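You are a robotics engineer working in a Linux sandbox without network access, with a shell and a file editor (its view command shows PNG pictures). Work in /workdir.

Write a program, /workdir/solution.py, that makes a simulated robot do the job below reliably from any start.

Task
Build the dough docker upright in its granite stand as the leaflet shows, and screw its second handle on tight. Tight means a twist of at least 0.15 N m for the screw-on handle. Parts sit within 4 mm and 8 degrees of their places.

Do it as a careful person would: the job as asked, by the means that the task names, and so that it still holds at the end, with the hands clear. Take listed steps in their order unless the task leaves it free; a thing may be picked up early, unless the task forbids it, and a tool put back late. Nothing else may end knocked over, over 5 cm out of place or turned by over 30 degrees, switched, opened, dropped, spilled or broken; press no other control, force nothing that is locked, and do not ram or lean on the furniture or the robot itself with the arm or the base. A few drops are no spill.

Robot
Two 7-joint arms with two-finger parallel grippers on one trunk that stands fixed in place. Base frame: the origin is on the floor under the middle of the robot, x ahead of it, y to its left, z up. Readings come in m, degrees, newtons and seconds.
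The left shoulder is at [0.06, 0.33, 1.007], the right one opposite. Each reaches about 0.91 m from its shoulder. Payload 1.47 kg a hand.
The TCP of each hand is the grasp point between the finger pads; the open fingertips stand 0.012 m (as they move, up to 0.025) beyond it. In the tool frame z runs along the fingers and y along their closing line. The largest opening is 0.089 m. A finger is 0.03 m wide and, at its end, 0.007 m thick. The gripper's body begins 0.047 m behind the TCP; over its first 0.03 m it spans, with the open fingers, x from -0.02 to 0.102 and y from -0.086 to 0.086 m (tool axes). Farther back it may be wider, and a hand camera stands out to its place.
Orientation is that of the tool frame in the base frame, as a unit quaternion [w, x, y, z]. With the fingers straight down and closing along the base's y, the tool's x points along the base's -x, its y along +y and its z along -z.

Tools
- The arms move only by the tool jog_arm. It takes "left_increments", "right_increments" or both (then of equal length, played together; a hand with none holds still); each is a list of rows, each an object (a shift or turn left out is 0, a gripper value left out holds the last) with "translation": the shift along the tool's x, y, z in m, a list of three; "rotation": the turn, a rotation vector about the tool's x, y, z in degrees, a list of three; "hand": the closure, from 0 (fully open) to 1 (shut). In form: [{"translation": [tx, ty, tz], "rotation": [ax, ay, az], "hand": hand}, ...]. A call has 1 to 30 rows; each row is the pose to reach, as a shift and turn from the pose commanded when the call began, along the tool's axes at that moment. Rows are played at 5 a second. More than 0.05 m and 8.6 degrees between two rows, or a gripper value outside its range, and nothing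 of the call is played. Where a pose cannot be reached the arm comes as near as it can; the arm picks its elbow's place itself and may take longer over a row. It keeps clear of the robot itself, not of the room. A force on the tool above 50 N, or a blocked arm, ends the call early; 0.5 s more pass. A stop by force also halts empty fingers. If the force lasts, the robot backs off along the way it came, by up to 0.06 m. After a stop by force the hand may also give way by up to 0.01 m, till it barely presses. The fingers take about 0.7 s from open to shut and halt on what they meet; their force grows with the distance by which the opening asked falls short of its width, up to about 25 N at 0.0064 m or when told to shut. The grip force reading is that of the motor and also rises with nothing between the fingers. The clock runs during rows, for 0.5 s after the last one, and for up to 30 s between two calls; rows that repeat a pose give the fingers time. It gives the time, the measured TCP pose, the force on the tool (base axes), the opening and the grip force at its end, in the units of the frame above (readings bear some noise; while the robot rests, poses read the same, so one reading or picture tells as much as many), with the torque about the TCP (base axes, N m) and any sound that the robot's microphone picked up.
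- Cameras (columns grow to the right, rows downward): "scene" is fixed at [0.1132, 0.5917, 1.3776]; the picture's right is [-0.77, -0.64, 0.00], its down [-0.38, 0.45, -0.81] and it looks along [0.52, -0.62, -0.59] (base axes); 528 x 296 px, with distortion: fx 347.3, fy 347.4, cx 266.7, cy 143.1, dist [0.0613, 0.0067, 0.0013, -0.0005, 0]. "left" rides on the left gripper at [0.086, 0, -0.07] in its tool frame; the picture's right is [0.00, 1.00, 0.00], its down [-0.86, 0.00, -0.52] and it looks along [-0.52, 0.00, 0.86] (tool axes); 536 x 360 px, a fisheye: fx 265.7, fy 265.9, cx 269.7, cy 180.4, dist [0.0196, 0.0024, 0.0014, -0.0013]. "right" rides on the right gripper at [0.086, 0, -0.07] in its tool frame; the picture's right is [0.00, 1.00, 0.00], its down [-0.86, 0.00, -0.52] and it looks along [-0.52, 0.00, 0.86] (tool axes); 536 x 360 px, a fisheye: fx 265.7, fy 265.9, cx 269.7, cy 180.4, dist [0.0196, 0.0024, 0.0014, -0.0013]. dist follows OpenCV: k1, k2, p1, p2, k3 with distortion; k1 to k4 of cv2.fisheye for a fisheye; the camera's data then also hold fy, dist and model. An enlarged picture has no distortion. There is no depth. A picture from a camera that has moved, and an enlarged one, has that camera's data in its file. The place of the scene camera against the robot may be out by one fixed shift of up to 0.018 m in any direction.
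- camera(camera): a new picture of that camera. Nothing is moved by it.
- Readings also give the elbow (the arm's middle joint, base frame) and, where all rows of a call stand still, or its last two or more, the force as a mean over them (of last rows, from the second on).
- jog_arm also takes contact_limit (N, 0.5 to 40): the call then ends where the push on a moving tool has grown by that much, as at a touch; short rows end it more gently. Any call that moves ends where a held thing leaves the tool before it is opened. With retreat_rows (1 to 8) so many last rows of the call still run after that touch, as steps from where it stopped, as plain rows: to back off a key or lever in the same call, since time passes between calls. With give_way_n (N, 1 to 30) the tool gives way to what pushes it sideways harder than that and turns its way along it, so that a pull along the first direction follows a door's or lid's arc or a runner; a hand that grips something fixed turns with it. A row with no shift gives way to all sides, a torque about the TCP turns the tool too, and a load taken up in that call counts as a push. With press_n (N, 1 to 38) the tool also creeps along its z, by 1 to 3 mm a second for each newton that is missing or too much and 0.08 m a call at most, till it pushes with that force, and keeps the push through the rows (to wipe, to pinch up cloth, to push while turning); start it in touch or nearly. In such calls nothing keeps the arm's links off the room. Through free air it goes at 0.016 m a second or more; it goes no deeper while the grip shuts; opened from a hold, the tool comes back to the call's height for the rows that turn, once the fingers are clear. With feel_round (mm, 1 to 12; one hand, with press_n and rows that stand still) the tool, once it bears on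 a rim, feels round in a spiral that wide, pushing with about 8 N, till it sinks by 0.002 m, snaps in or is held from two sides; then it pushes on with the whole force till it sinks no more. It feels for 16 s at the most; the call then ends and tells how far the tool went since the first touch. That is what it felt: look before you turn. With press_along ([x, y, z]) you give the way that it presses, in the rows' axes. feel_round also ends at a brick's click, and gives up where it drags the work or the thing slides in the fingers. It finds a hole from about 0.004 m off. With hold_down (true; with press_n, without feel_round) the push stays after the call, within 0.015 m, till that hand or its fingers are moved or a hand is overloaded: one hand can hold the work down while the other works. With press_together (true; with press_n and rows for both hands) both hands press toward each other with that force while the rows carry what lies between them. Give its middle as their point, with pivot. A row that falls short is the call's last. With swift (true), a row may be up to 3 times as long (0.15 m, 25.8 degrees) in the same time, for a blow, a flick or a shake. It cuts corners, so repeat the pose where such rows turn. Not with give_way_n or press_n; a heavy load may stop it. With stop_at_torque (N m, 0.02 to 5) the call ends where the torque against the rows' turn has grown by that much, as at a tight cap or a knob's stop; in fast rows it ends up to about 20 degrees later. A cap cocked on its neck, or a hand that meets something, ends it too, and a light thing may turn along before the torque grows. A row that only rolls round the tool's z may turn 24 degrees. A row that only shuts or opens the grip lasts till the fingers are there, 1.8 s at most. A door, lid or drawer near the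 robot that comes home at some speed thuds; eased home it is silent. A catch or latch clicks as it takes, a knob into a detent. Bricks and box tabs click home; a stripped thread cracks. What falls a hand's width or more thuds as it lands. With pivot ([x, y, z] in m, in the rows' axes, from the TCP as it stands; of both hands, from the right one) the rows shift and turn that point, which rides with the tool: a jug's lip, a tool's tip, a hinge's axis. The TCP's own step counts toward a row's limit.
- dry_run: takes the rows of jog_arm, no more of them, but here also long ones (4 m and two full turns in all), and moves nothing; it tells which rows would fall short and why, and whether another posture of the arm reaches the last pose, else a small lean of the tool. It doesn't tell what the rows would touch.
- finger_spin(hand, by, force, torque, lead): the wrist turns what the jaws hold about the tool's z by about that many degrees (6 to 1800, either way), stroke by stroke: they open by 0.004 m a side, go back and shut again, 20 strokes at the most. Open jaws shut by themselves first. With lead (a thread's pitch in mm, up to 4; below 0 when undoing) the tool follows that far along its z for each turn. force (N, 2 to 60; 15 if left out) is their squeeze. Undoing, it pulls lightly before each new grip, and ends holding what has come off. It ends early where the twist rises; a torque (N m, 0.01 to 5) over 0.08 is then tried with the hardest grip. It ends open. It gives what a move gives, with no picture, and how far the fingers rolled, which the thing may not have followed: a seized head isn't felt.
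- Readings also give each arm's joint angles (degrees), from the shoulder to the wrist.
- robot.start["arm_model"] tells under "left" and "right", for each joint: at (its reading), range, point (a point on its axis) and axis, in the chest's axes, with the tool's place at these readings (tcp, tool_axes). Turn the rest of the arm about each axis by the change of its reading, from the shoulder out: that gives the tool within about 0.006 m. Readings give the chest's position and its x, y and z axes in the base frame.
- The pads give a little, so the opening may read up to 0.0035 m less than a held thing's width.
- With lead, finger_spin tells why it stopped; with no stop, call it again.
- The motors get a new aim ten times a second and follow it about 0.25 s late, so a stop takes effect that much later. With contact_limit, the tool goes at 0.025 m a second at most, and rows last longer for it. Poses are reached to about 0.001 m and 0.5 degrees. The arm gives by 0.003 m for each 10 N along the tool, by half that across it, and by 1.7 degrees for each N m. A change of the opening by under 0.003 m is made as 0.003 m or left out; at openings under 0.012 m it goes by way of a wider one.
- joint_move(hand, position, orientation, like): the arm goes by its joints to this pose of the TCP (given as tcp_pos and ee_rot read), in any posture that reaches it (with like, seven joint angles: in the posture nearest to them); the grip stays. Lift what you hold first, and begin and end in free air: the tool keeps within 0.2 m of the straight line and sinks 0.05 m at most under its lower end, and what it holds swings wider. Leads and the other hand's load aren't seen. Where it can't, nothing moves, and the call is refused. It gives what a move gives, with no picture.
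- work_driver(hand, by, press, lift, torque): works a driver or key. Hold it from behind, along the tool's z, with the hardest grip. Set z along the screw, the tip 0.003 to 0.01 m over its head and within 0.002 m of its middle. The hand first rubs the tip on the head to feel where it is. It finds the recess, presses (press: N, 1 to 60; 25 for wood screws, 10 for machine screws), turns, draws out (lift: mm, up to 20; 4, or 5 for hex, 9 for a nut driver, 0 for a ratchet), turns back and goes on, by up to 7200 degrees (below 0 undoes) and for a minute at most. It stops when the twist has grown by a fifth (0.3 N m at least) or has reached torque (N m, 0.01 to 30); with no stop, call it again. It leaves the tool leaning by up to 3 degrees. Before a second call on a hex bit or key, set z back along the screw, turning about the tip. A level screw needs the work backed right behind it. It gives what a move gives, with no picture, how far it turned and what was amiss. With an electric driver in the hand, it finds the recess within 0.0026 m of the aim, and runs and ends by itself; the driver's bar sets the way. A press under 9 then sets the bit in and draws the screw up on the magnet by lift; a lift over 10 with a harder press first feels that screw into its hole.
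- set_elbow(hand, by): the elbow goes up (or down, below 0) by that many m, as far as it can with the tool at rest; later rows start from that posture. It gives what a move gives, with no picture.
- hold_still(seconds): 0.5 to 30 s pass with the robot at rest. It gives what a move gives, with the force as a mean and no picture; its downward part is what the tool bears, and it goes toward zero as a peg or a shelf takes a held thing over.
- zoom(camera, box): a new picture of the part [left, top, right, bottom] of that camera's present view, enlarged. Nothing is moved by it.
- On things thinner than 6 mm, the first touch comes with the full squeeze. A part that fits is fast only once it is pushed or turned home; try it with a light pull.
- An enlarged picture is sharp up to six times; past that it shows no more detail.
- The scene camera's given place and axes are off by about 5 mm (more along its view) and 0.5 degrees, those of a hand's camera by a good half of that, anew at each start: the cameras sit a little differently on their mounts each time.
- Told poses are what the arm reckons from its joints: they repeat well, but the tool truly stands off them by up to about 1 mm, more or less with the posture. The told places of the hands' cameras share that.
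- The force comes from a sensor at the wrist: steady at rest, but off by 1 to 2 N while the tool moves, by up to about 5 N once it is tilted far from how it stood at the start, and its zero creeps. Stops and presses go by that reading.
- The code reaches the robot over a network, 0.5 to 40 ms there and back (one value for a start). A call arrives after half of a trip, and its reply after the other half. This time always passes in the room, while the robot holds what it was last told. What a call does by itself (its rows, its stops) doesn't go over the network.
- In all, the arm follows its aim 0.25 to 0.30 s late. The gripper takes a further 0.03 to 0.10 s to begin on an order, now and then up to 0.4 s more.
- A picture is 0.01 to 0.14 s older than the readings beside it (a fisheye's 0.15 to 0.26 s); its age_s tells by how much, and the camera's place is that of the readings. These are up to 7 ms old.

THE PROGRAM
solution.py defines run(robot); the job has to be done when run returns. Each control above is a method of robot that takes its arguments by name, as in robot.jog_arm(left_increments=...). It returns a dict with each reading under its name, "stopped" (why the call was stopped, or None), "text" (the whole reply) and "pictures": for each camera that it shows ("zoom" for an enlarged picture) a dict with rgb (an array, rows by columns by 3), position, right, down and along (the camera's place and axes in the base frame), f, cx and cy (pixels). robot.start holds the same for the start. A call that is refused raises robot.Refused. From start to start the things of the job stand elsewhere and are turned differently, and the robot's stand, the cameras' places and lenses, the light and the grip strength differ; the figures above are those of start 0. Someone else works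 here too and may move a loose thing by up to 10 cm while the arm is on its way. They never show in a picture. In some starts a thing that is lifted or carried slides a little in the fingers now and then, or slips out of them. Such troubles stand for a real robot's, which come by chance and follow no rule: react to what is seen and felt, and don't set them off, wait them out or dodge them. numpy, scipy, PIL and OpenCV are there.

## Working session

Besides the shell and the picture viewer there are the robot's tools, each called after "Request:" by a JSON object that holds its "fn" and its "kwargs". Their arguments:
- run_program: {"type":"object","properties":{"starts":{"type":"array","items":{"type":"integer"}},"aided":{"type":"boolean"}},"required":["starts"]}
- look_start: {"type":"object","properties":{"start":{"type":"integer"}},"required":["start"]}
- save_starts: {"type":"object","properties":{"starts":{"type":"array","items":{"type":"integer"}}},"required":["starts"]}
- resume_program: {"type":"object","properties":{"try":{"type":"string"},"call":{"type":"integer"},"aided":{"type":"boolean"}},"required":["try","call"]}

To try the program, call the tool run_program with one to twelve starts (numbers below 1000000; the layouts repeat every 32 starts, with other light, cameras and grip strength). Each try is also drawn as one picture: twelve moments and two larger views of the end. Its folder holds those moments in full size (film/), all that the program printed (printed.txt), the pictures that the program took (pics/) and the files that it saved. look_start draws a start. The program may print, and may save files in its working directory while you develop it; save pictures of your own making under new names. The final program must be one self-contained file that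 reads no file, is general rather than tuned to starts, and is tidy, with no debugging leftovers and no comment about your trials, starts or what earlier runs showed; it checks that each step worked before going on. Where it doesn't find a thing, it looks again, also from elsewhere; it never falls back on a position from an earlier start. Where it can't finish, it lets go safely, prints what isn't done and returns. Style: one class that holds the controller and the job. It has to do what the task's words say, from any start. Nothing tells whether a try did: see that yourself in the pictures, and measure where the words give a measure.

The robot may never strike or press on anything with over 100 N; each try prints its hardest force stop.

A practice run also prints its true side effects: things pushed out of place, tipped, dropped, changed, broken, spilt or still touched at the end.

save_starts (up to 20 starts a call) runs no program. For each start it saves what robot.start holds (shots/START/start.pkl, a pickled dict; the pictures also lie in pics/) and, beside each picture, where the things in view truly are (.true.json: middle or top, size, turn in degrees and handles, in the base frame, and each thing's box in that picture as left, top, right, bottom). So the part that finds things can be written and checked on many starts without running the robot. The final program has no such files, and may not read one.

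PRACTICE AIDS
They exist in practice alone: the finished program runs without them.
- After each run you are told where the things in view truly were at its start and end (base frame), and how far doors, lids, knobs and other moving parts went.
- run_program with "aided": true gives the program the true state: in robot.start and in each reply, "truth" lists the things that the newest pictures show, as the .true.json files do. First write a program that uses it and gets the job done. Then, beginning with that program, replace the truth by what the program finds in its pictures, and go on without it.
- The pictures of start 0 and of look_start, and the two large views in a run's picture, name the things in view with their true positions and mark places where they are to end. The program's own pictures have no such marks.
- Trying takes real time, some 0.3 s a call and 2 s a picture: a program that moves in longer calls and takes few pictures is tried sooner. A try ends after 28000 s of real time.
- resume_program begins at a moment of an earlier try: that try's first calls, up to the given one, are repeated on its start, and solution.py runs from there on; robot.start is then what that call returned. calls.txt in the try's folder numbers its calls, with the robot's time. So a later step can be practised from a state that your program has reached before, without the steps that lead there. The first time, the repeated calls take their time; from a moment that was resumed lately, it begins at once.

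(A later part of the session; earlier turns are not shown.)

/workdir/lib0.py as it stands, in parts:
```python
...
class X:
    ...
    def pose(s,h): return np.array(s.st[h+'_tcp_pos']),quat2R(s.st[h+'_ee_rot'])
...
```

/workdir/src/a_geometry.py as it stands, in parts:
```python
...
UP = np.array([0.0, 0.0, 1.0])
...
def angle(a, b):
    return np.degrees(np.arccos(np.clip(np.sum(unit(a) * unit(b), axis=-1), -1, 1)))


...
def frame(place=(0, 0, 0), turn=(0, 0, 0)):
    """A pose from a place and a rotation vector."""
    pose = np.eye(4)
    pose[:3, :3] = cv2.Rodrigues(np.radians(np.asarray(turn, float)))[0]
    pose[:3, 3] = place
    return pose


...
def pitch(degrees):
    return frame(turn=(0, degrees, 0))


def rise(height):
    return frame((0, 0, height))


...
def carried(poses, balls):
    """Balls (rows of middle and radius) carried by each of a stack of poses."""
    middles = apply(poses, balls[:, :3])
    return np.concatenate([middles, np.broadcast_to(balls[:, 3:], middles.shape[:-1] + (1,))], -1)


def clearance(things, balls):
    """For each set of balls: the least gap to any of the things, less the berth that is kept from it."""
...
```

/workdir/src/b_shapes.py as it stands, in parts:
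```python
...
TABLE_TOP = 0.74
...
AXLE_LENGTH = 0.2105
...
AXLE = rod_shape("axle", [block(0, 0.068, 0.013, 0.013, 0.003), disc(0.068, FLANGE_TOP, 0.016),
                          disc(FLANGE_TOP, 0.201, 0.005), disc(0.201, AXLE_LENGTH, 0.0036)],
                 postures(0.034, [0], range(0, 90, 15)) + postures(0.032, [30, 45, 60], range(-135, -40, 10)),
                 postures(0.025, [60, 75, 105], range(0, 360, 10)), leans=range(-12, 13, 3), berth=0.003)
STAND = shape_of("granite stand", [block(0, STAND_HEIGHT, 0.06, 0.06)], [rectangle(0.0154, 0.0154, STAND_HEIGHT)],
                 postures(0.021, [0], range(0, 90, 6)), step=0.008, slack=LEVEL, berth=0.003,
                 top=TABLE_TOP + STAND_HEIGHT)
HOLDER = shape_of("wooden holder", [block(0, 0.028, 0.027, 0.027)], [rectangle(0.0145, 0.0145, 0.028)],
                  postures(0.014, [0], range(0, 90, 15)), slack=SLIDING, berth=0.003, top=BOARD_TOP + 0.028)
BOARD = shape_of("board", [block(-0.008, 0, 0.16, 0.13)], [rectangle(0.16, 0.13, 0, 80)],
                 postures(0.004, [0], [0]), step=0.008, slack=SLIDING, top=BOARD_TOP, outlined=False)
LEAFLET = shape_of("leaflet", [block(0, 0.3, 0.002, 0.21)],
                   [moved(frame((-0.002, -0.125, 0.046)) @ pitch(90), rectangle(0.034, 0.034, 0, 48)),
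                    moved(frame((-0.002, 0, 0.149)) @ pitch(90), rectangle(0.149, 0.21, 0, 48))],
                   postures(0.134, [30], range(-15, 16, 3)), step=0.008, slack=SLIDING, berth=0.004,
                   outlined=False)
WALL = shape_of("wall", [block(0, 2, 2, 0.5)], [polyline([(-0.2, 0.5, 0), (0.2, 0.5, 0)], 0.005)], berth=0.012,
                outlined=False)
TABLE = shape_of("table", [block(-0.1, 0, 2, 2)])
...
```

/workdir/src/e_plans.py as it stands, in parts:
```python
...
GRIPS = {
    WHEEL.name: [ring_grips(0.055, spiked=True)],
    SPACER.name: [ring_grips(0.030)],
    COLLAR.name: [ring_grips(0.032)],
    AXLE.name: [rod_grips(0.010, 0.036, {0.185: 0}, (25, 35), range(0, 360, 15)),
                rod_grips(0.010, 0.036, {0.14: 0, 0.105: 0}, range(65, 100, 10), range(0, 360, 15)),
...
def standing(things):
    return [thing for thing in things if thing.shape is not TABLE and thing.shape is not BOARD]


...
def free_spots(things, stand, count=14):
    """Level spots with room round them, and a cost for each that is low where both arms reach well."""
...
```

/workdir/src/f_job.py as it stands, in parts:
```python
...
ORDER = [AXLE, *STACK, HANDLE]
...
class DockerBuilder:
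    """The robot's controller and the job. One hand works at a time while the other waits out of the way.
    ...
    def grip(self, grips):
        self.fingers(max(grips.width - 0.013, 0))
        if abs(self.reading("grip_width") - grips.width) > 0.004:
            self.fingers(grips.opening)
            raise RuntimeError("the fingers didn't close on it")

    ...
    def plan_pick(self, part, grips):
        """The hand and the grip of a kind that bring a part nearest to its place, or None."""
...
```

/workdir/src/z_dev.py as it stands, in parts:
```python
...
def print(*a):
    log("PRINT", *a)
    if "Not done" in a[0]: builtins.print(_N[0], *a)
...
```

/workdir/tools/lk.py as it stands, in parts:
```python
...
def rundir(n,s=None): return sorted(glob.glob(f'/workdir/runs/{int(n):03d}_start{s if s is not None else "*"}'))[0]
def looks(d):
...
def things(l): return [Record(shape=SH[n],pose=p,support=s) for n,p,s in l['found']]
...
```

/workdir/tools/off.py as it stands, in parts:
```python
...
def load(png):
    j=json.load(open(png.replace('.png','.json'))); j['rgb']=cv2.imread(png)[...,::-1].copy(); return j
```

View /workdir/runs/031_start30/film.png

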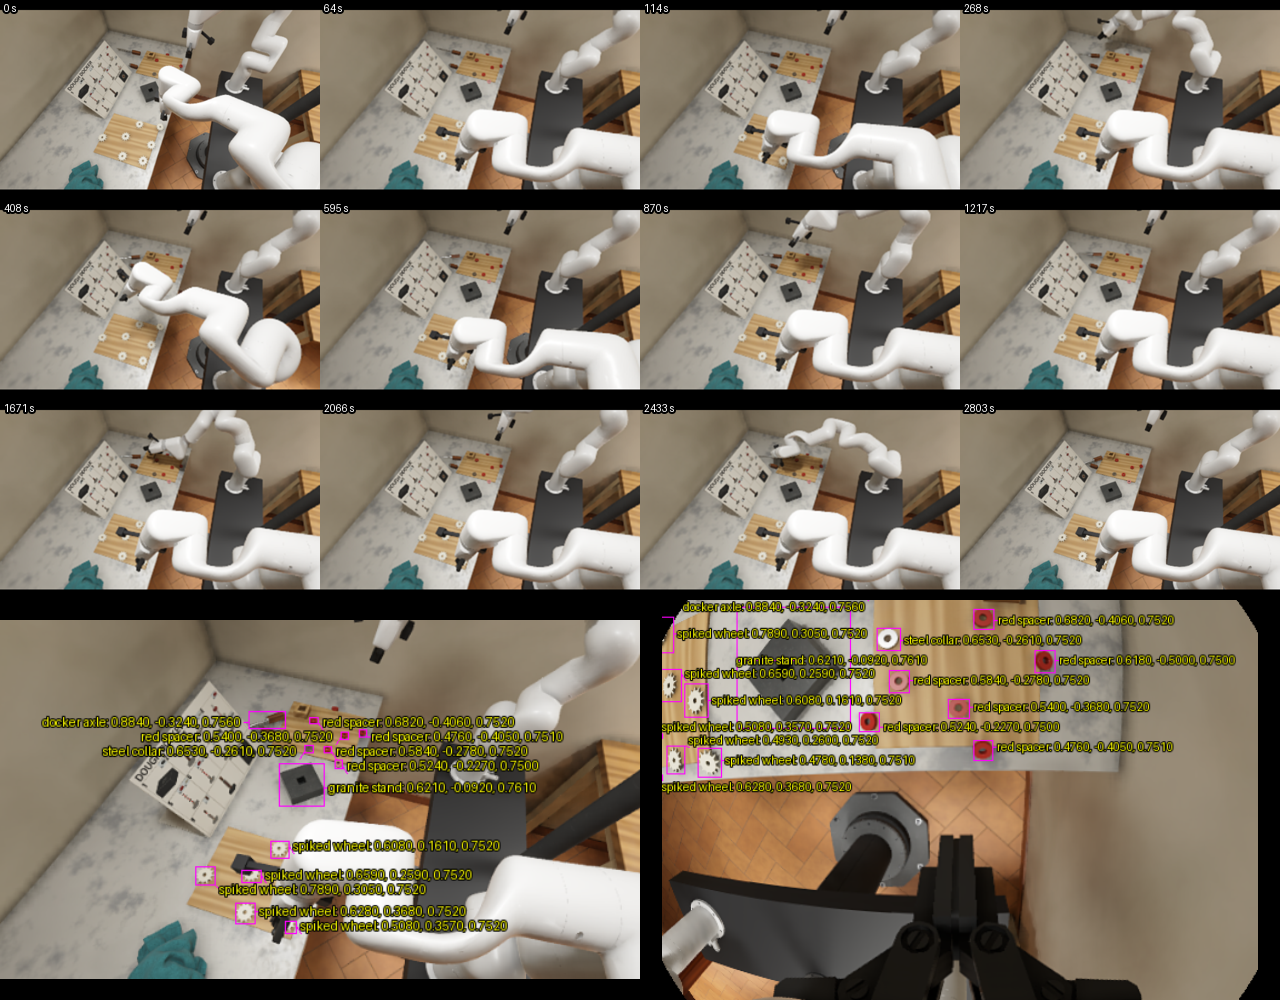

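View /workdir/out/m.png

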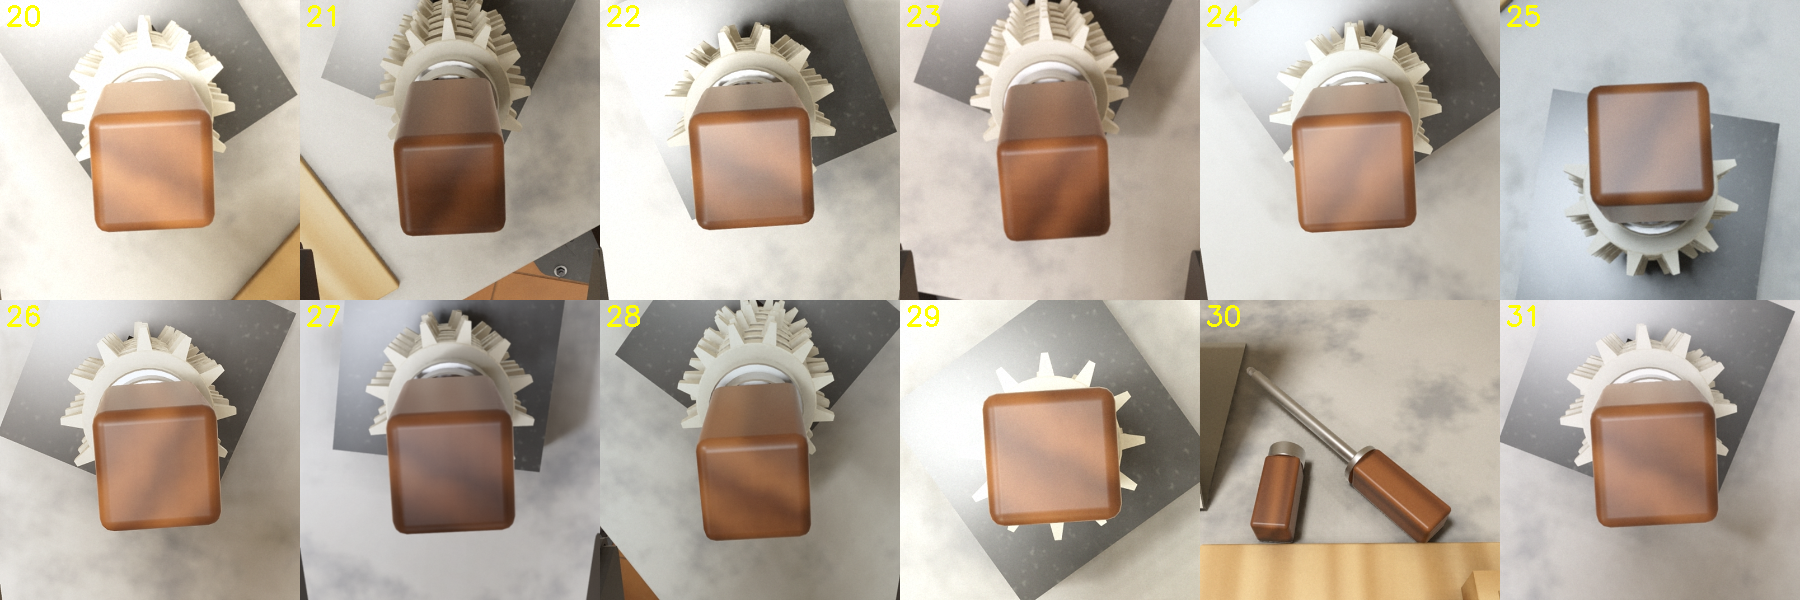

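```bash
cd /workdir/tools; cat off.py | head -20; cat > t42.py <<'E'
from lk import *
import time
def builder(run,s):
    L=pickle.load(open(rundir(run,s)+'/looks.pkl','rb')); sc=[l for l in L if l['kind']=='scene_in'][0]; T=things(sc)
    st=pickle.load(open('/workdir/shots/0/start.pkl','rb'))
    b=DockerBuilder(Record(start=st))
    b.room=[Record(shape=TABLE,pose=rise(TABLE_TOP))]+[t for t in T if t.shape in (BOARD,WALL,LEAFLET,HOLDER)]
    b.stand=[t for t in T if t.shape is STAND][0]; b.loose=[t for t in T if t.shape in ORDER]
    return b
if __name__=='__main__':
    b=builder(30,int(sys.argv[1])); ax=[t for t in b.loose if t.shape is AXLE][0]
    spots,costs=free_spots(b.things(),b.stand); print(b.stand.pose[:2,3])
    for spot in spots[[0,3,8]]:
        out=[]
        for hd in range(0,360,30):
            ax.pose=frame(spot,(0,0,hd))@rise(0.016)@pitch(90)@rise(-AXLE_LENGTH/2)
            if clearance(standing(b.things(but=ax)),carried(ax.pose,AXLE.balls))<0.005: out.append(f'{hd}:-'); continue
            p=b.plan_pick(ax,GRIPS['axle'][1]); out.append(f'{hd}:'+(f'{p.hand[0]}{p.cost:.1f}t{angle(p.grip[:3,2],-UP):.0f}' if p else 'NO'))
        print(spot.round(2),*out,flush=True)
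E
(timeout 400 python t42.py 18 > ../out/a.txt 2>&1 &  timeout 400 python t42.py 17 > ../out/b.txt 2>&1; wait); cat ../out/a.txt ../out/b.txt
```

```text
import os; os.environ['OMP_NUM_THREADS']='1'; os.environ['OPENBLAS_NUM_THREADS']='1'
import sys,pickle,json,glob,time
for _f in sorted(glob.glob('/workdir/src/[a-y]_*.py')): exec(compile(open(_f).read(),_f,'exec'),globals())
cv2.setNumThreads(1)
np.set_printoptions(suppress=True,linewidth=200)
def draw(view,things,sc=1,gamma=1):
    im=cv2.resize(np.clip(255*(view.rgb/255)**gamma*(0.6+0.4*view.clear[...,None]),0,255).astype(np.uint8)[...,::-1],None,fx=sc,fy=sc,interpolation=cv2.INTER_CUBIC).copy()
    for t in things:
        for u in drawn_edges(view,t.shape,t.pose)[1]:
            if np.abs(u).max()<2000: cv2.circle(im,tuple(int(round(16*((a+0.5)*sc-0.5))) for a in u),14,(0,255,0),-1,shift=4)
    return im
def tile(ims,cols,out='/workdir/out/m.png',size=None):
    if size: ims=[cv2.resize(i,(size,int(size*i.shape[0]/i.shape[1])),interpolation=cv2.INTER_AREA) for i in ims]
    h=max(i.shape[0] for i in ims); w=max(i.shape[1] for i in ims); rows=(len(ims)+cols-1)//cols
    M=np.zeros((rows*h,cols*w,3),np.uint8)
    for k,i in enumerate(ims):
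        r,c=divmod(k,cols); M[r*h:r*h+i.shape[0],c*w:c*w+i.shape[1]]=i
    cv2.imwrite(out,M)
def truth(s):
    seen={}
[ 0.60306982 -0.0137338 ]
[0.68 0.13 0.74] 0:l3.0t85 30:- 60:- 90:- 120:- 150:r2.0t75 180:r2.4t65 210:- 240:- 270:l1.7t75 300:- 330:-
[0.52 0.09 0.74] 0:l1.7t75 30:l1.7t75 60:l1.7t75 90:- 120:- 150:- 180:- 210:l2.1t75 240:l1.7t75 270:- 300:- 330:-
[ 0.76 -0.03  0.74] 0:- 30:- 60:l4.9t85 90:l2.7t75 120:r1.9t75 150:- 180:- 210:- 240:r2.4t65 270:r2.6t65 300:r3.2t75 330:-
[ 0.68044138 -0.09444215]
[0.56 0.02 0.74] 0:r1.3t75 30:r1.3t75 60:r1.3t75 90:r1.3t75 120:- 150:- 180:r2.1t75 210:l2.1t65 240:l2.1t75 270:r1.5t75 300:- 330:-
[0.64 0.06 0.74] 0:l2.5t85 30:- 60:- 90:- 120:- 150:r1.4t75 180:r2.1t75 210:- 240:- 270:- 300:- 330:r2.4t75
[ 0.56 -0.1   0.74] 0:- 30:- 60:r1.3t75 90:r1.3t75 120:r1.4t75 150:- 180:- 210:- 240:- 270:r1.4t75 300:r1.4t75 330:-
```

```bash
cd /workdir; ls; wc -l src/*.py solution.py; cmp solution.py old/final_a.py && echo same
```

```text
lib0.py
old
out
pics
runs
shots
solution.py
src
start0
tools
   151 src/a_geometry.py
   170 src/b_shapes.py
   315 src/c_vision.py
    86 src/d_arm.py
   214 src/e_plans.py
   598 src/f_job.py
    72 src/z_dev.py
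  1534 solution.py
  3140 total
same
```

```bash
cd /workdir; cat src/e_plans.py
```

```text
# ------------------------------------------------------------------------------------------------ planning
APPROACH = 0.06
LIFT = 0.06
HOVER = 0.012
DRAG = 0.045
STROKE = 90
ROOM = 0.03
SAG = 0.03


def gripping(width, opening, grips):
    """A kind of grip. Each has the tool's pose in the part's frame before and after the jaws have squared the
    part up, a cost, and a family within which the part can be put in the same places."""
    poses, holds, costs, families = zip(*grips)
    return Record(width=width, opening=opening, poses=np.array(poses), holds=np.array(holds), costs=np.array(costs),
                  families=families)


def ring_grips(width, spiked=False):
    """Grips across a ring, with the pads' lower corner just over its underside."""
    grips = []
    for tilt, low in grid((15, 10, 20, 1, 25, -10, 30, 35, 40, 50, -25, -40), (0.0015, 0.003)):
        side, inset = np.sign(tilt), np.clip(0.0025 / np.tan(np.radians(abs(tilt))), 0.003, HALF_PAD)
        turns = range(15 * int(abs(tilt) <= 15), 360, 30) if spiked else range(0, 360, 15)
        pose = downward((-side * inset, 0, low), 0, tilt) @ frame((side * HALF_PAD, 0, -finger_reach(width)))
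        cost = abs(tilt - 14) / 15 + 500 * low
        grips += [(spin(turn) @ pose, spin(turn) @ pose, cost, (tilt, low)) for turn in turns]
    return gripping(width, width + 0.015, grips)


def rod_grips(width, opening, heights, tilts, turns, skews=(0,), across=np.eye(4)):
    """Grips on a rod, at heights along it (each with a cost) and with the fingertips more or less past its axis.

    A skew is a turn about the upright of a lying rod; across turns the jaws to close another way."""
    grips = []
    for height, tilt, depth, turn, skew in grid(list(heights), tilts, (0.016, 0.010, 0.005, 0.001), turns, skews):
        hold = across @ downward((0, 0, 0), turn, tilt) @ rise(depth - finger_reach(width))
        cost = heights[height] + abs(tilt - 20) / 100 + 80 * (0.016 - depth) + abs(skew) / 30
        grips.append((frame((0, 0, height), (skew, 0, 0)) @ hold, rise(height) @ hold, cost,
                      (height, tilt, depth, turn % 90)))
    return gripping(width, opening, grips)


GRIPS = {
    WHEEL.name: [ring_grips(0.055, spiked=True)],
    SPACER.name: [ring_grips(0.030)],
    COLLAR.name: [ring_grips(0.032)],
    AXLE.name: [rod_grips(0.010, 0.036, {0.185: 0}, (25, 35), range(0, 360, 15)),
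                rod_grips(0.010, 0.036, {0.14: 0, 0.105: 0}, range(65, 100, 10), range(0, 360, 15)),
                rod_grips(0.010, 0.036, {0.185: 0, 0.14: 0, 0.105: 0}, range(25, 100, 10), range(0, 360, 15))],
    HANDLE.name: [rod_grips(0.026, 0.046, {0.057: 0, 0.045: 0.1, 0.033: 0.4}, range(-120, 121, 10), range(0, 360, 90)),
                  rod_grips(0.026, 0.056, {0.052: 0, 0.033: 0}, range(-150, 151, 10), (0, 180), (-20, 0, 20)),
                  rod_grips(0.070, 0.086, {0.035: 0}, range(-180, 180, 10), (0, 180), (-14, -7, 0, 7, 14),
                            frame(turn=(90, 0, 0)))]}


def level_ahead(tools):
    """The level direction from the wrist to the camera's side."""
    return unit(np.cross(UP, tools[..., :3, 1]))


def backed(tools, distance=APPROACH):
    return tools @ rise(-distance)


def lifted(tools):
    return shifted(tools, LIFT * unit(UP - 0.5 * tools[..., :3, 2]))


def standing(things):
    return [thing for thing in things if thing.shape is not TABLE and thing.shape is not BOARD]


def efforts(arm, stages):
    """The cost of each of many moves, infinite where the arm can't make it, with the joint angles at its stages.

    A stage has the tool's poses, the balls that ride on it, and the things to keep clear of."""
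    costs, joints = np.zeros(len(stages[0][0])), np.zeros((len(stages), len(stages[0][0]), 7))
    for tools, balls, things in stages:
        going = np.isfinite(costs)
        costs[going] += np.where(clearance(things, carried(tools[going], balls)) < 0, np.inf, 0)
    for number, (tools, balls, things) in enumerate(stages):
        going = np.isfinite(costs)
        joints[number, going], reached = inverse(arm, tools[going], joints[number - 1, going] if number else None)
        hard = strain(joints[number, going])
        gap = np.minimum(clearance(things + arm.neighbours, arm_balls(forward(arm, joints[number, going])[1])) / 5,
                         clearance(standing(things) + arm.neighbours, carried(tools[going], balls)))
        cramped = np.maximum(1 - gap / 0.008, 0)
        costs[going] += np.where(reached & (hard < 1) & (gap >= 0), (2 * hard ** 2 + cramped) / len(stages), np.inf)
    return costs + np.abs(joints[0, :, 6]) / 600, joints


def picking(part, grips, things):
    """The stages of taking a part with each of the grips."""
    tools = part.pose @ grips.poses
    wide, shut, with_part = hand_balls(grips.opening), hand_balls(grips.width), [*things, part]
    return [(backed(tools), hand_balls(FULL_OPENING), with_part), (backed(tools, APPROACH / 3), wide, with_part),
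            (tools, wide, with_part), (tools, shut, things), (lifted(tools), shut, things)]


def plan_placing(arm, held, goal, things):
    """The best of a goal's poses for a held part, whose pose is given in the tool frame."""
    shape, grips, grip = held.shape, held.grips, np.linalg.inv(held.pose)
    down = goal.poses @ grip
    tilt = angle(grip[:3, 2], -UP)
    unseen = angle((grip @ CAMERA)[:3, 3], UP) > shape.blindness - 12
    if goal.final and (unseen or shape is HANDLE and tilt > 42):
        return Record(cost=np.inf)
    wide, shut = hand_balls(grips.opening), hand_balls(grips.width)
    laden = np.vstack([shut, carried(held.pose, shape.balls)])
    descents = goal.over - goal.poses[:, 2, 3]
    above = shifted(down, UP * descents[:, None])
    behind = 0.045 + 0.0025 * max(tilt - 30, 0) * (shape is AXLE)
    lookouts = shifted(above, -behind * level_ahead(above)) if goal.final else above
    stages = [(lookouts, laden, things), (above, laden, things), ((above + down) / 2, shut, things),
              (down, shut, things), (down, wide, things), (backed(down), wide, things)]
    if goal.final and shape is HANDLE:
        stages += [(goal.poses @ spin(-turn) @ grip, wide, things) for turn in (STROKE / 2, STROKE)]
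    costs, joints = efforts(arm, stages)
    i = np.argmin(costs + goal.costs)
    return Record(cost=costs[i] + goal.costs[i], final=goal.final, place=goal.poses[i], lookout=lookouts[i],
                  joints=joints[0, i], descent=descents[i])


def plan_drag(arm, part, things):
    """How shut fingertips on a part best drag it toward the middle of a board and away from other things.

    A ring on its edge is toppled rather than rolled."""
    balls, shut = carried(part.pose, part.shape.balls), hand_balls(0)
    top = np.r_[middle_of(part)[:2], np.max(balls[:, 2] + balls[:, 3])]
    ways = grid(range(0, 360, 15), (-50, -30, 10, 20, 30, 40, 50, 60), range(0, 360, 30))
    starts = np.array([downward(top, yaw, tilt) @ frame((HALF_PAD * np.sign(tilt), 0, -finger_reach(0)))
                       for yaw, tilt, _ in ways])
    shifts = np.array([DRAG * spin(way)[:3, 0] for way in ways[:, 2]])
    ends = shifted(starts, shifts)
    costs, joints = efforts(arm, [(tools, shut, things) for tools in (backed(starts), starts, ends, lifted(ends))])
    for share in (0.3, 1):
        dragged = balls + np.c_[share * shifts + 0.005 * UP, np.zeros(len(shifts))][:, None]
        costs[clearance(things, dragged) < 0] = np.inf
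    boards = np.array([thing.pose[:3, 3] for thing in things if thing.shape is BOARD])
    costs += 30 * length((top + shifts)[:, None] - boards).min(1)
    costs += 60 * np.maximum(0.06 - clearance(standing(things), dragged), 0)
    costs += 5 * (shifts @ np.cross(part.pose[:3, 2], UP) / DRAG) ** 2 * (part.shape in STACK)
    costs[(top + shifts)[:, 0] < min(boards[0, 0] - 0.14, top[0] - MM)] = np.inf
    i = costs.argmin()
    return Record(cost=costs[i], start=starts[i], end=ends[i], joints=joints[0, i],
                  depth=top[2] - middle_of(part)[2])


def plan_look(arm, part, things):
    """Tool poses whose camera shows a part from near by, with their costs and joint angles."""
    points = apply(part.pose, part.shape.balls[:, :3])
    middle, away = points.mean(0), 0.085 + 0.5 * length(np.ptp(points, axis=0))
    stands = grid(range(0, 360, 30), (-15, 0, 15, 50, 65, 80), (away, away + 0.05, away + 0.1))
    tools = np.array([downward(middle, yaw, tilt) @ frame((0.25 * far, 0, -far)) for yaw, tilt, far in stands])
    costs, joints = efforts(arm, [(tools, hand_balls(FULL_OPENING), [*things, part])])
    sights = (tools @ CAMERA)[:, :3, 3] - middle
    askew = np.abs(angle(sights, part.pose[:3, 2]) - part.shape.aspect)
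    rays = np.c_[sights, np.zeros(len(sights))][:, None] * np.linspace(0.15, 1, 25)[:, None] + np.r_[middle, 0]
    costs += np.maximum(askew - 25, 0) / 20 + 3 * (clearance(standing(things), rays) < 0)
    costs += 10 * stands[:, 2] + np.abs(stands[:, 1] - 15) / 100 + 4 * length(middle - arm.points[0])
    return tools, costs, joints[0]


def stances(shape):
    """The ways to put a part down over a spot, the handiest first."""
    return [np.eye(4), rise(0.014) @ pitch(90) @ frame(-shape.middle)] if shape is HANDLE else [np.eye(4)]


def free_spots(things, stand, count=14):
    """Level spots with room round them, and a cost for each that is low where both arms reach well."""
    boards = [thing for thing in things if thing.shape is BOARD]
    (x, right), (_, left) = boards[0].pose[:2, 3], boards[1].pose[:2, 3]
    spots = grid(x + np.arange(-0.12, 0.13, 0.04), np.arange(right - 0.08, left + 0.09, 0.04), [BOARD_TOP - 0.004])
    rims = beyond_boards(things, spots)
    spots[:, 2] = np.where(rims < 0, BOARD_TOP, TABLE_TOP)
    room = clearance(standing(things), np.c_[spots, np.zeros(len(spots))][:, None])
    costs = 4 * length(spots[:, :2] - (0.56, stand.pose[1, 3] / 2)) + 20 * np.maximum(0.09 - room, 0)
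    costs[(np.abs(rims) < 0.036) | (room < 0.04)] = np.inf
    best = np.argsort(costs)[:count]
    return spots[best], costs[best]


def route(arm, start, end, balls, things, barred):
    """The postures by which an arm gets from one posture to another with the most room, or None.

    Barred legs, each a pair of postures, are left out."""
    shoulder = arm.points[0]
    inward = -np.sign(shoulder[1]) * np.array([-15, 5, 25, 45])
    hubs = np.array([frame(shoulder, (0, 0, yaw)) @ downward((far, 0, high), 0, 15) for yaw in inward
                     for far, high in ((0.46, -0.1), (0.46, 0.08), (0.6, 0.06))])
    ends = np.array([start, end] * 2)
    exits = shifted(forward(arm, ends)[0], np.repeat([(0, 0, 0.08), (-0.05, 0, 0.16)], 2, axis=0))
    exits = inverse(arm, exits, ends)[0]
    stops = np.vstack([start, end, inverse(arm, hubs)[0], exits[strain(exits) < np.maximum(strain(ends), 1)]])
    first, second = np.triu_indices(len(stops), 1)
    shares = np.linspace(0, 1, 30)[:, None]
    tools, points, _ = forward(arm, (stops[first, None] * (1 - shares) + stops[second, None] * shares).reshape(-1, 7))
    gaps = clearance(things + arm.neighbours, np.hstack([carried(tools, balls), arm_balls(points)]))
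    gaps, heights = gaps.reshape(len(first), -1), tools[:, 2, 3].reshape(len(first), -1)
    costs = np.zeros((len(stops), len(stops)))
    costs[first, second] = 40 + length(stops[first] - stops[second]) + 600 * np.maximum(1 - gaps / ROOM, 0).mean(1)
    costs[first, second] *= gaps.min(1) > min(gaps[0, 0], gaps[0, -1], 0.004) - 0.002
    costs[first, second] *= heights.min(1) > heights[:, [0, -1]].min(1) - SAG
    for leg in barred:
        near = [length(stops - posture) < 15 for posture in leg]
        costs[np.ix_(*near)] = costs[np.ix_(*near[::-1])] = 0
    before = dijkstra(costs, directed=False, indices=1, return_predecessors=True)[1]
    way = [before[0]]
    while way[-1] > 1:
        way.append(before[way[-1]])
    return stops[way] if way[-1] == 1 else None
```

```bash
cd /workdir; sed -n 1,310p src/f_job.py
```

```text
# ------------------------------------------------------------------------------------------------ the job
SIDES = {"left": 1, "right": -1}
ORDER = [AXLE, *STACK, HANDLE]
PATIENCE = 30
SEARCHES = 4
DETOURS = 6
NUDGES = np.array([(0, 0), (1.5, 0), (-1.5, 0), (0.8, 1.3), (-0.8, -1.3), (-0.8, 1.3), (0.8, -1.3)]) * MM
SNUG = 0.1
FIRM = 0.18
TIGHT = 0.5
BEARING_TURN = 40


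class DockerBuilder:
    """The robot's controller and the job. One hand works at a time while the other waits out of the way.

    A step that goes wrong raises RuntimeError; the part's move is then begun anew from what the cameras show."""

    def __init__(self, robot):
        self.robot, self.state = robot, dict(robot.start)
        chest = frame(robot.start["chest position"])
        chest[:3, :3] = np.array(robot.start["chest axes"]).T
        self.arms = {hand: arm_of(robot.start["arm_model"][hand], chest) for hand in SIDES}
        self.mounts = dict.fromkeys(SIDES, CAMERA)
        self.hand = "right"
        self.aim = self.tool()
        self.room, self.stand, self.loose = [Record(shape=TABLE, pose=rise(TABLE_TOP))], None, []
        self.built, self.held, self.offered, self.losses, self.outdated = [], None, None, [], True
        self.borne, self.tight, self.setbacks, self.misses = 0, False, 0, 0
        self.chance = np.random.default_rng(0)

    # ---- the robot's controls
    def call(self, control, **arguments):
        try:
            reply = getattr(self.robot, control)(**arguments)
        except self.robot.Refused as refusal:
            raise RuntimeError(f"{control} was refused: {refusal}") from refusal
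        self.state.update(reply)
        return reply

    def reading(self, name):
        return np.array(self.state[f"{self.hand}_{name}"])

    def tool(self):
        pose = frame(self.reading("tcp_pos"))
        pose[:3, :3] = Rotation.from_quat(np.roll(self.reading("ee_rot"), -1)).as_matrix()
        return pose

    def rest(self):
        """Waits till the arm is still, and returns the upward force on the tool."""
        self.call("hold_still", seconds=0.5)
        return self.reading("mean force")[2]

    def arrived(self, stop, aim):
        """Notes where a move has left the commanded pose, and checks that the held part is still there."""
        self.aim = self.tool() if stop else aim
        if self.held and self.reading("grip_width") < self.held.grips.width - 0.007:
            self.losses.append(self.carrying())
            self.held = None
            raise RuntimeError("it left the fingers")

    def jog(self, *poses, step=0.03, turn=7.5, **options):
        """Goes through the poses in straight lines, and returns why it was stopped, if it was."""
        path = [row for a, b in zip((self.aim, *poses), poses) for row in line(a, b, step, turn)]
        for first in range(0, len(path), 30):
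            rows = [relative(self.aim, pose) for pose in path[first:first + 30]]
            rows = [{"translation": row[:3, 3].tolist(), "rotation": turn_of(row).tolist()} for row in rows]
            stop = self.call("jog_arm", **{f"{self.hand}_increments": rows}, **options)["stopped"]
            self.arrived(stop or "press_n" in options, path[first + len(rows) - 1])
            if stop:
                return stop
        return None

    def go(self, *poses):
        """A straight move through free air."""
        if self.jog(*poses) or length(self.reading("tcp_pos") - poses[-1][:3, 3]) > 0.006:
            self.aim = self.tool()
            raise RuntimeError("the arm was held up")

    def feel(self, pose, force):
        """Goes toward a pose till something pushes back, and returns how far short it ended."""
        self.jog(pose, step=0.004, contact_limit=force)
        return length(self.reading("tcp_pos") - pose[:3, 3])

    def fingers(self, opening):
        if abs(self.reading("grip_width") - opening) > 0.002:
            self.call("jog_arm", **{f"{self.hand}_increments": [{"hand": 1 - opening / FULL_OPENING}]})

    def grip(self, grips):
        self.fingers(max(grips.width - 0.013, 0))
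        if abs(self.reading("grip_width") - grips.width) > 0.004:
            self.fingers(grips.opening)
            raise RuntimeError("the fingers didn't close on it")

    def way_to(self, joints, barred=()):
        return route(self.arms[self.hand], self.reading("joint angles"), joints, self.riding(), self.things(), barred)

    def swing(self, joints, pose=None, halvings=3):
        """Goes to a posture by the joints, in shorter moves where the robot refuses it; tells whether it got there."""
        pose = forward(self.arms[self.hand], joints[None])[0][0] if pose is None else pose
        orientation = np.roll(Rotation.from_matrix(pose[:3, :3]).as_quat(), 1)
        try:
            stop = self.call("joint_move", hand=self.hand, position=pose[:3, 3].tolist(),
                             orientation=orientation.tolist(), like=joints.tolist())["stopped"]
        except RuntimeError:
            halves = ((self.reading("joint angles") + joints) / 2, None), (joints, pose)
            return halvings > 0 and all(self.swing(*half, halvings - 1) for half in halves)
        self.arrived(stop, pose)
        if stop:
            raise RuntimeError("the arm was held up")
        return True

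    def travel(self, pose, joints=None):
        """Goes to a pose round the things that are known, and by another way where the robot refuses one."""
        joints, barred = inverse(self.arms[self.hand], pose[None])[0][0] if joints is None else joints, []
        while len(barred) < DETOURS and (way := self.way_to(joints, barred)) is not None:
            for posture, aim in zip(way, [None] * (len(way) - 1) + [pose]):
                if not self.swing(posture, aim):
                    barred.append((self.reading("joint angles"), posture))
                    break
            else:
                return
        raise RuntimeError("no free way for the arm")

    def park(self):
        pose = downward(PARKED * [1, SIDES[self.hand], 1], 0, 15)
        if length(self.reading("tcp_pos") - pose[:3, 3]) > 0.01:
            self.travel(pose)

    def use(self, hand):
        """Parks the working hand and takes up the given one."""
        if hand != self.hand:
            self.park()
            self.hand = hand
            self.aim = self.tool()

    # ---- what is where
    def things(self, but=None):
        if not self.stand:
            return self.room
        things = *self.room, self.stand, *self.loose, *on_stand(self.stand, self.built)
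        return [thing for thing in things if thing is not but]

    def riding(self):
        """The hand and what it holds, as balls in the tool frame."""
        balls = hand_balls(self.reading("grip_width"))
        return np.vstack([balls, carried(self.held.pose, self.held.shape.balls)]) if self.held else balls

    def view(self, picture):
        tool = self.tool()
        hand = carried(tool, hand_balls(self.reading("grip_width")))
        return masked(view_of(picture, tool @ self.mounts[self.hand]), hand)

    def look_about(self):
        """All that the working hand's camera shows."""
        self.rest()
        return self.view(self.call("camera", camera=self.hand)["pictures"][self.hand])

    def look(self, *things):
        """An enlarged picture of the things from the working hand, as a list of one view."""
        self.rest()
        lens = view_of(self.robot.start["pictures"][self.hand], self.tool() @ self.mounts[self.hand])
        pixels = project(lens, np.vstack([apply(thing.pose, thing.shape.balls[:, :3]) for thing in things]))
        size = np.array(lens.clear.shape[::-1])
        low, high = np.clip([pixels.min(0) - 25, pixels.max(0) + 25], 0, size)
        half = np.clip((high - low).max(), 100, size.min()) / 2
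        centre = np.clip((low + high) / 2, half, size - half)
        box = np.r_[centre - half, centre + half].astype(int).tolist()
        return [self.view(self.call("zoom", camera=self.hand, box=box)["pictures"]["zoom"])]

    def calibrate(self):
        """Finds how the working hand's camera sits on its mount, from where it sees the open fingers."""
        self.fingers(FULL_OPENING)
        self.rest()
        views = [view_of(self.call("zoom", camera=self.hand, box=[left, 215, left + 80, 320])["pictures"]["zoom"],
                         CAMERA) for left in (120, 340)]
        seen = best_fit(views, FINGERS, [np.eye(4)], grid(*[np.arange(-10, 11) * MM] * 3), MM, FINGERS.slack)
        if seen.support < CLEARLY_SEEN:
            raise RuntimeError(f"the {self.hand} camera doesn't show the fingers")
        self.mounts[self.hand] = relative(seen.pose, CAMERA)

    def overview(self):
        """Views of the working hand's half of the table, from other places after each setback."""
        side, views = SIDES[self.hand], []
        for x, y, yaw, tilt in ((0.52, 0.36, 0, 15), (0.68, 0.31, 0, 35), (0.6, 0.1, -25, 25)):
            wander = self.chance.uniform(-0.03, 0.03, 3) * [1, 1, 0] * (self.setbacks > 0)
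            self.travel(downward(wander + (x, y * side, 1.05), yaw * side, tilt))
            views.append(self.look_about())
        return views

    def survey(self):
        """Finds the furnishings, the stand and the parts that are still loose."""
        views = []
        for hand in sorted(SIDES, key=lambda hand: hand != self.hand):
            self.use(hand)
            self.fingers(FULL_OPENING)
            views += self.overview()
        self.room, self.stand, self.loose = scene_in(views, self.built, ORDER[len(self.built):])
        self.outdated = False

    def go_near(self, part, unrest):
        """Brings a camera near a part, if it can; the more unrest, the likelier from an unusual side."""
        options = []
        for hand, arm in self.arms.items():
            tools, costs, joints = plan_look(arm, part, self.things(but=part))
            costs = self.dither(costs, unrest)
            options.append((costs.min(), hand, tools[costs.argmin()], joints[costs.argmin()]))
        for cost, hand, pose, joints in sorted(options, key=lambda option: option[0]):
            if np.isfinite(cost):
                self.use(hand)
                self.fingers(FULL_OPENING)
                if self.way_to(joints) is not None:
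                    self.travel(pose, joints)
                    return True
        return False

    def search(self, shape):
        """Yields what may be a fallen part, as seen from four sides of where one was lost, the stand and the boards."""
        losses = [part for part in self.losses[::-1] if part.shape is shape]
        for site in [*losses, self.stand, *[thing for thing in self.room if thing.shape is BOARD]]:
            for side in heading(site.pose[:3, 0]) + np.arange(0, 360, 90):
                spot = frame((*site.pose[:2, 3], TABLE_TOP), (0, 0, side)) @ frame((0.08, 0, 0.03), (0, 55, 0))
                if self.go_near(Record(shape=WHEEL, pose=spot), self.setbacks):
                    views = [masked(self.look_about(), bulk(on_stand(self.stand, self.built)))]
                    yield from find(views, shape, spot[:2, 3] - 0.15, spot[:2, 3] + 0.15, 2, self.things(), fallen=True)

    # ---- planning
    def dither(self, costs, unrest):
        """Costs with some chance added, so that a move that failed isn't tried over and over."""
        return costs + self.chance.uniform(0, min(0.4 * unrest, 2), len(costs))

    def seat_height(self):
        """How high over the stand's foot the next part belongs."""
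        return SOCKET_FLOOR + (FLANGE_TOP + RING_HEIGHT * (len(self.built) - 1) if self.built else 0)

    def goals(self, shape):
        """Where a part may go next: its place on the docker, else a free spot from which to take it anew."""
        spins = np.array([spin(turn) for turn in range(0, 360, {AXLE.name: 90, WHEEL.name: 30}.get(shape.name, 15))])
        if shape is AXLE:
            ends, mouth = [SOCKET_FLOOR], STAND_HEIGHT
        elif shape is HANDLE:
            ends, mouth = [AXLE_TIP], AXLE_TIP
        else:
            ends = [max(AXLE_TIP - depth, self.seat_height() + 0.003) for depth in (0.06, 0.045, 0.035, 0.025)]
            mouth = AXLE_TIP
        poses = np.concatenate([self.stand.pose @ rise(end) @ spins for end in ends])
        falls = poses[:, 2, 3] - poses[:, 2, 3].min()
        yield Record(final=True, poses=poses, costs=20 * falls, over=TABLE_TOP + mouth + HOVER)
        spots, costs = free_spots(self.things(), self.stand)
        for stance in stances(shape):
            poses = np.array([frame(spot, (0, 0, turn)) @ stance for spot in spots for turn in range(0, 360, 30)])
            yield Record(final=False, poses=poses, costs=np.repeat(costs, 12), over=BOARD_TOP + 0.05)

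    def plan_pick(self, part, grips):
        """The hand and the grip of a kind that bring a part nearest to its place, or None."""
        things, picks = self.things(but=part), []
        for hand, arm in self.arms.items():
            costs, joints = efforts(arm, picking(part, grips, things))
            costs = self.dither(costs + grips.costs, self.setbacks) + 0.3 * (hand != self.hand)
            picks += [(costs[i], hand, i, joints[0, i]) for i in np.flatnonzero(np.isfinite(costs))]
        for goal in self.goals(part.shape):
            best, tried = Record(cost=np.inf), set()
            for cost, hand, i, joints in sorted(picks, key=lambda pick: pick[0]):
                if cost < best.cost and (hand, grips.families[i]) not in tried:
                    tried.add((hand, grips.families[i]))
                    held = Record(shape=part.shape, grips=grips, pose=np.linalg.inv(grips.holds[i]), tries=0)
                    cost += plan_placing(self.arms[hand], held, goal, things).cost
                    if cost < best.cost:
                        best = Record(cost=cost, hand=hand, grip=grips.poses[i], joints=joints, held=held)
            if np.isfinite(best.cost):
                return best
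        return None

    def plan_delivery(self):
        """Plans to bring the held part to the docker or to a free spot, which comes first once that has failed."""
        afresh = self.outdated or self.held.tries >= len(NUDGES)
        for goal in sorted(self.goals(self.held.shape), key=lambda goal: goal.final and afresh):
            goal.costs = self.dither(goal.costs, self.held.tries)
            plan = plan_placing(self.arms[self.hand], self.held, goal, self.things())
            if np.isfinite(plan.cost):
                return plan
        raise RuntimeError("there is nowhere to put it")

    # ---- fetching a part
    def see(self, part, poses, reach):
        """Looks for a loose part within a reach of one of the poses, notes where it is, and tells if it is there."""
        views = self.look(part)
        step = max(0.0015, reach / 8)
        seen = best_fit(views, part.shape, poses, around(reach, step), step, part.shape.slack, tries=6)
        seen = settled(views, seen, [*self.room, self.stand])
        if seen.support > CLEARLY_SEEN:
            part.pose = seen.pose
        return seen.support > CLEARLY_SEEN

    def is_there(self, part):
        """Tells whether a close look shows a part; only then does it count as a loose one."""
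        others = [other for other in self.loose if other is not part]
        self.loose = [part, *others]
        there = self.go_near(part, self.setbacks) and self.see(part, guesses(part), 0.016)
        self.loose = self.loose if there else others
        return there

    def candidates(self, shape):
        """Yields the known parts of a shape that are still there, or else the first that a search finds."""
        for part in np.roll([part for part in self.loose if part.shape is shape], -(self.setbacks // 2)):
            if self.is_there(part):
                yield part
            elif not self.setbacks:
                raise RuntimeError("it isn't where it was seen")
        if not any(part.shape is shape for part in self.loose):
```

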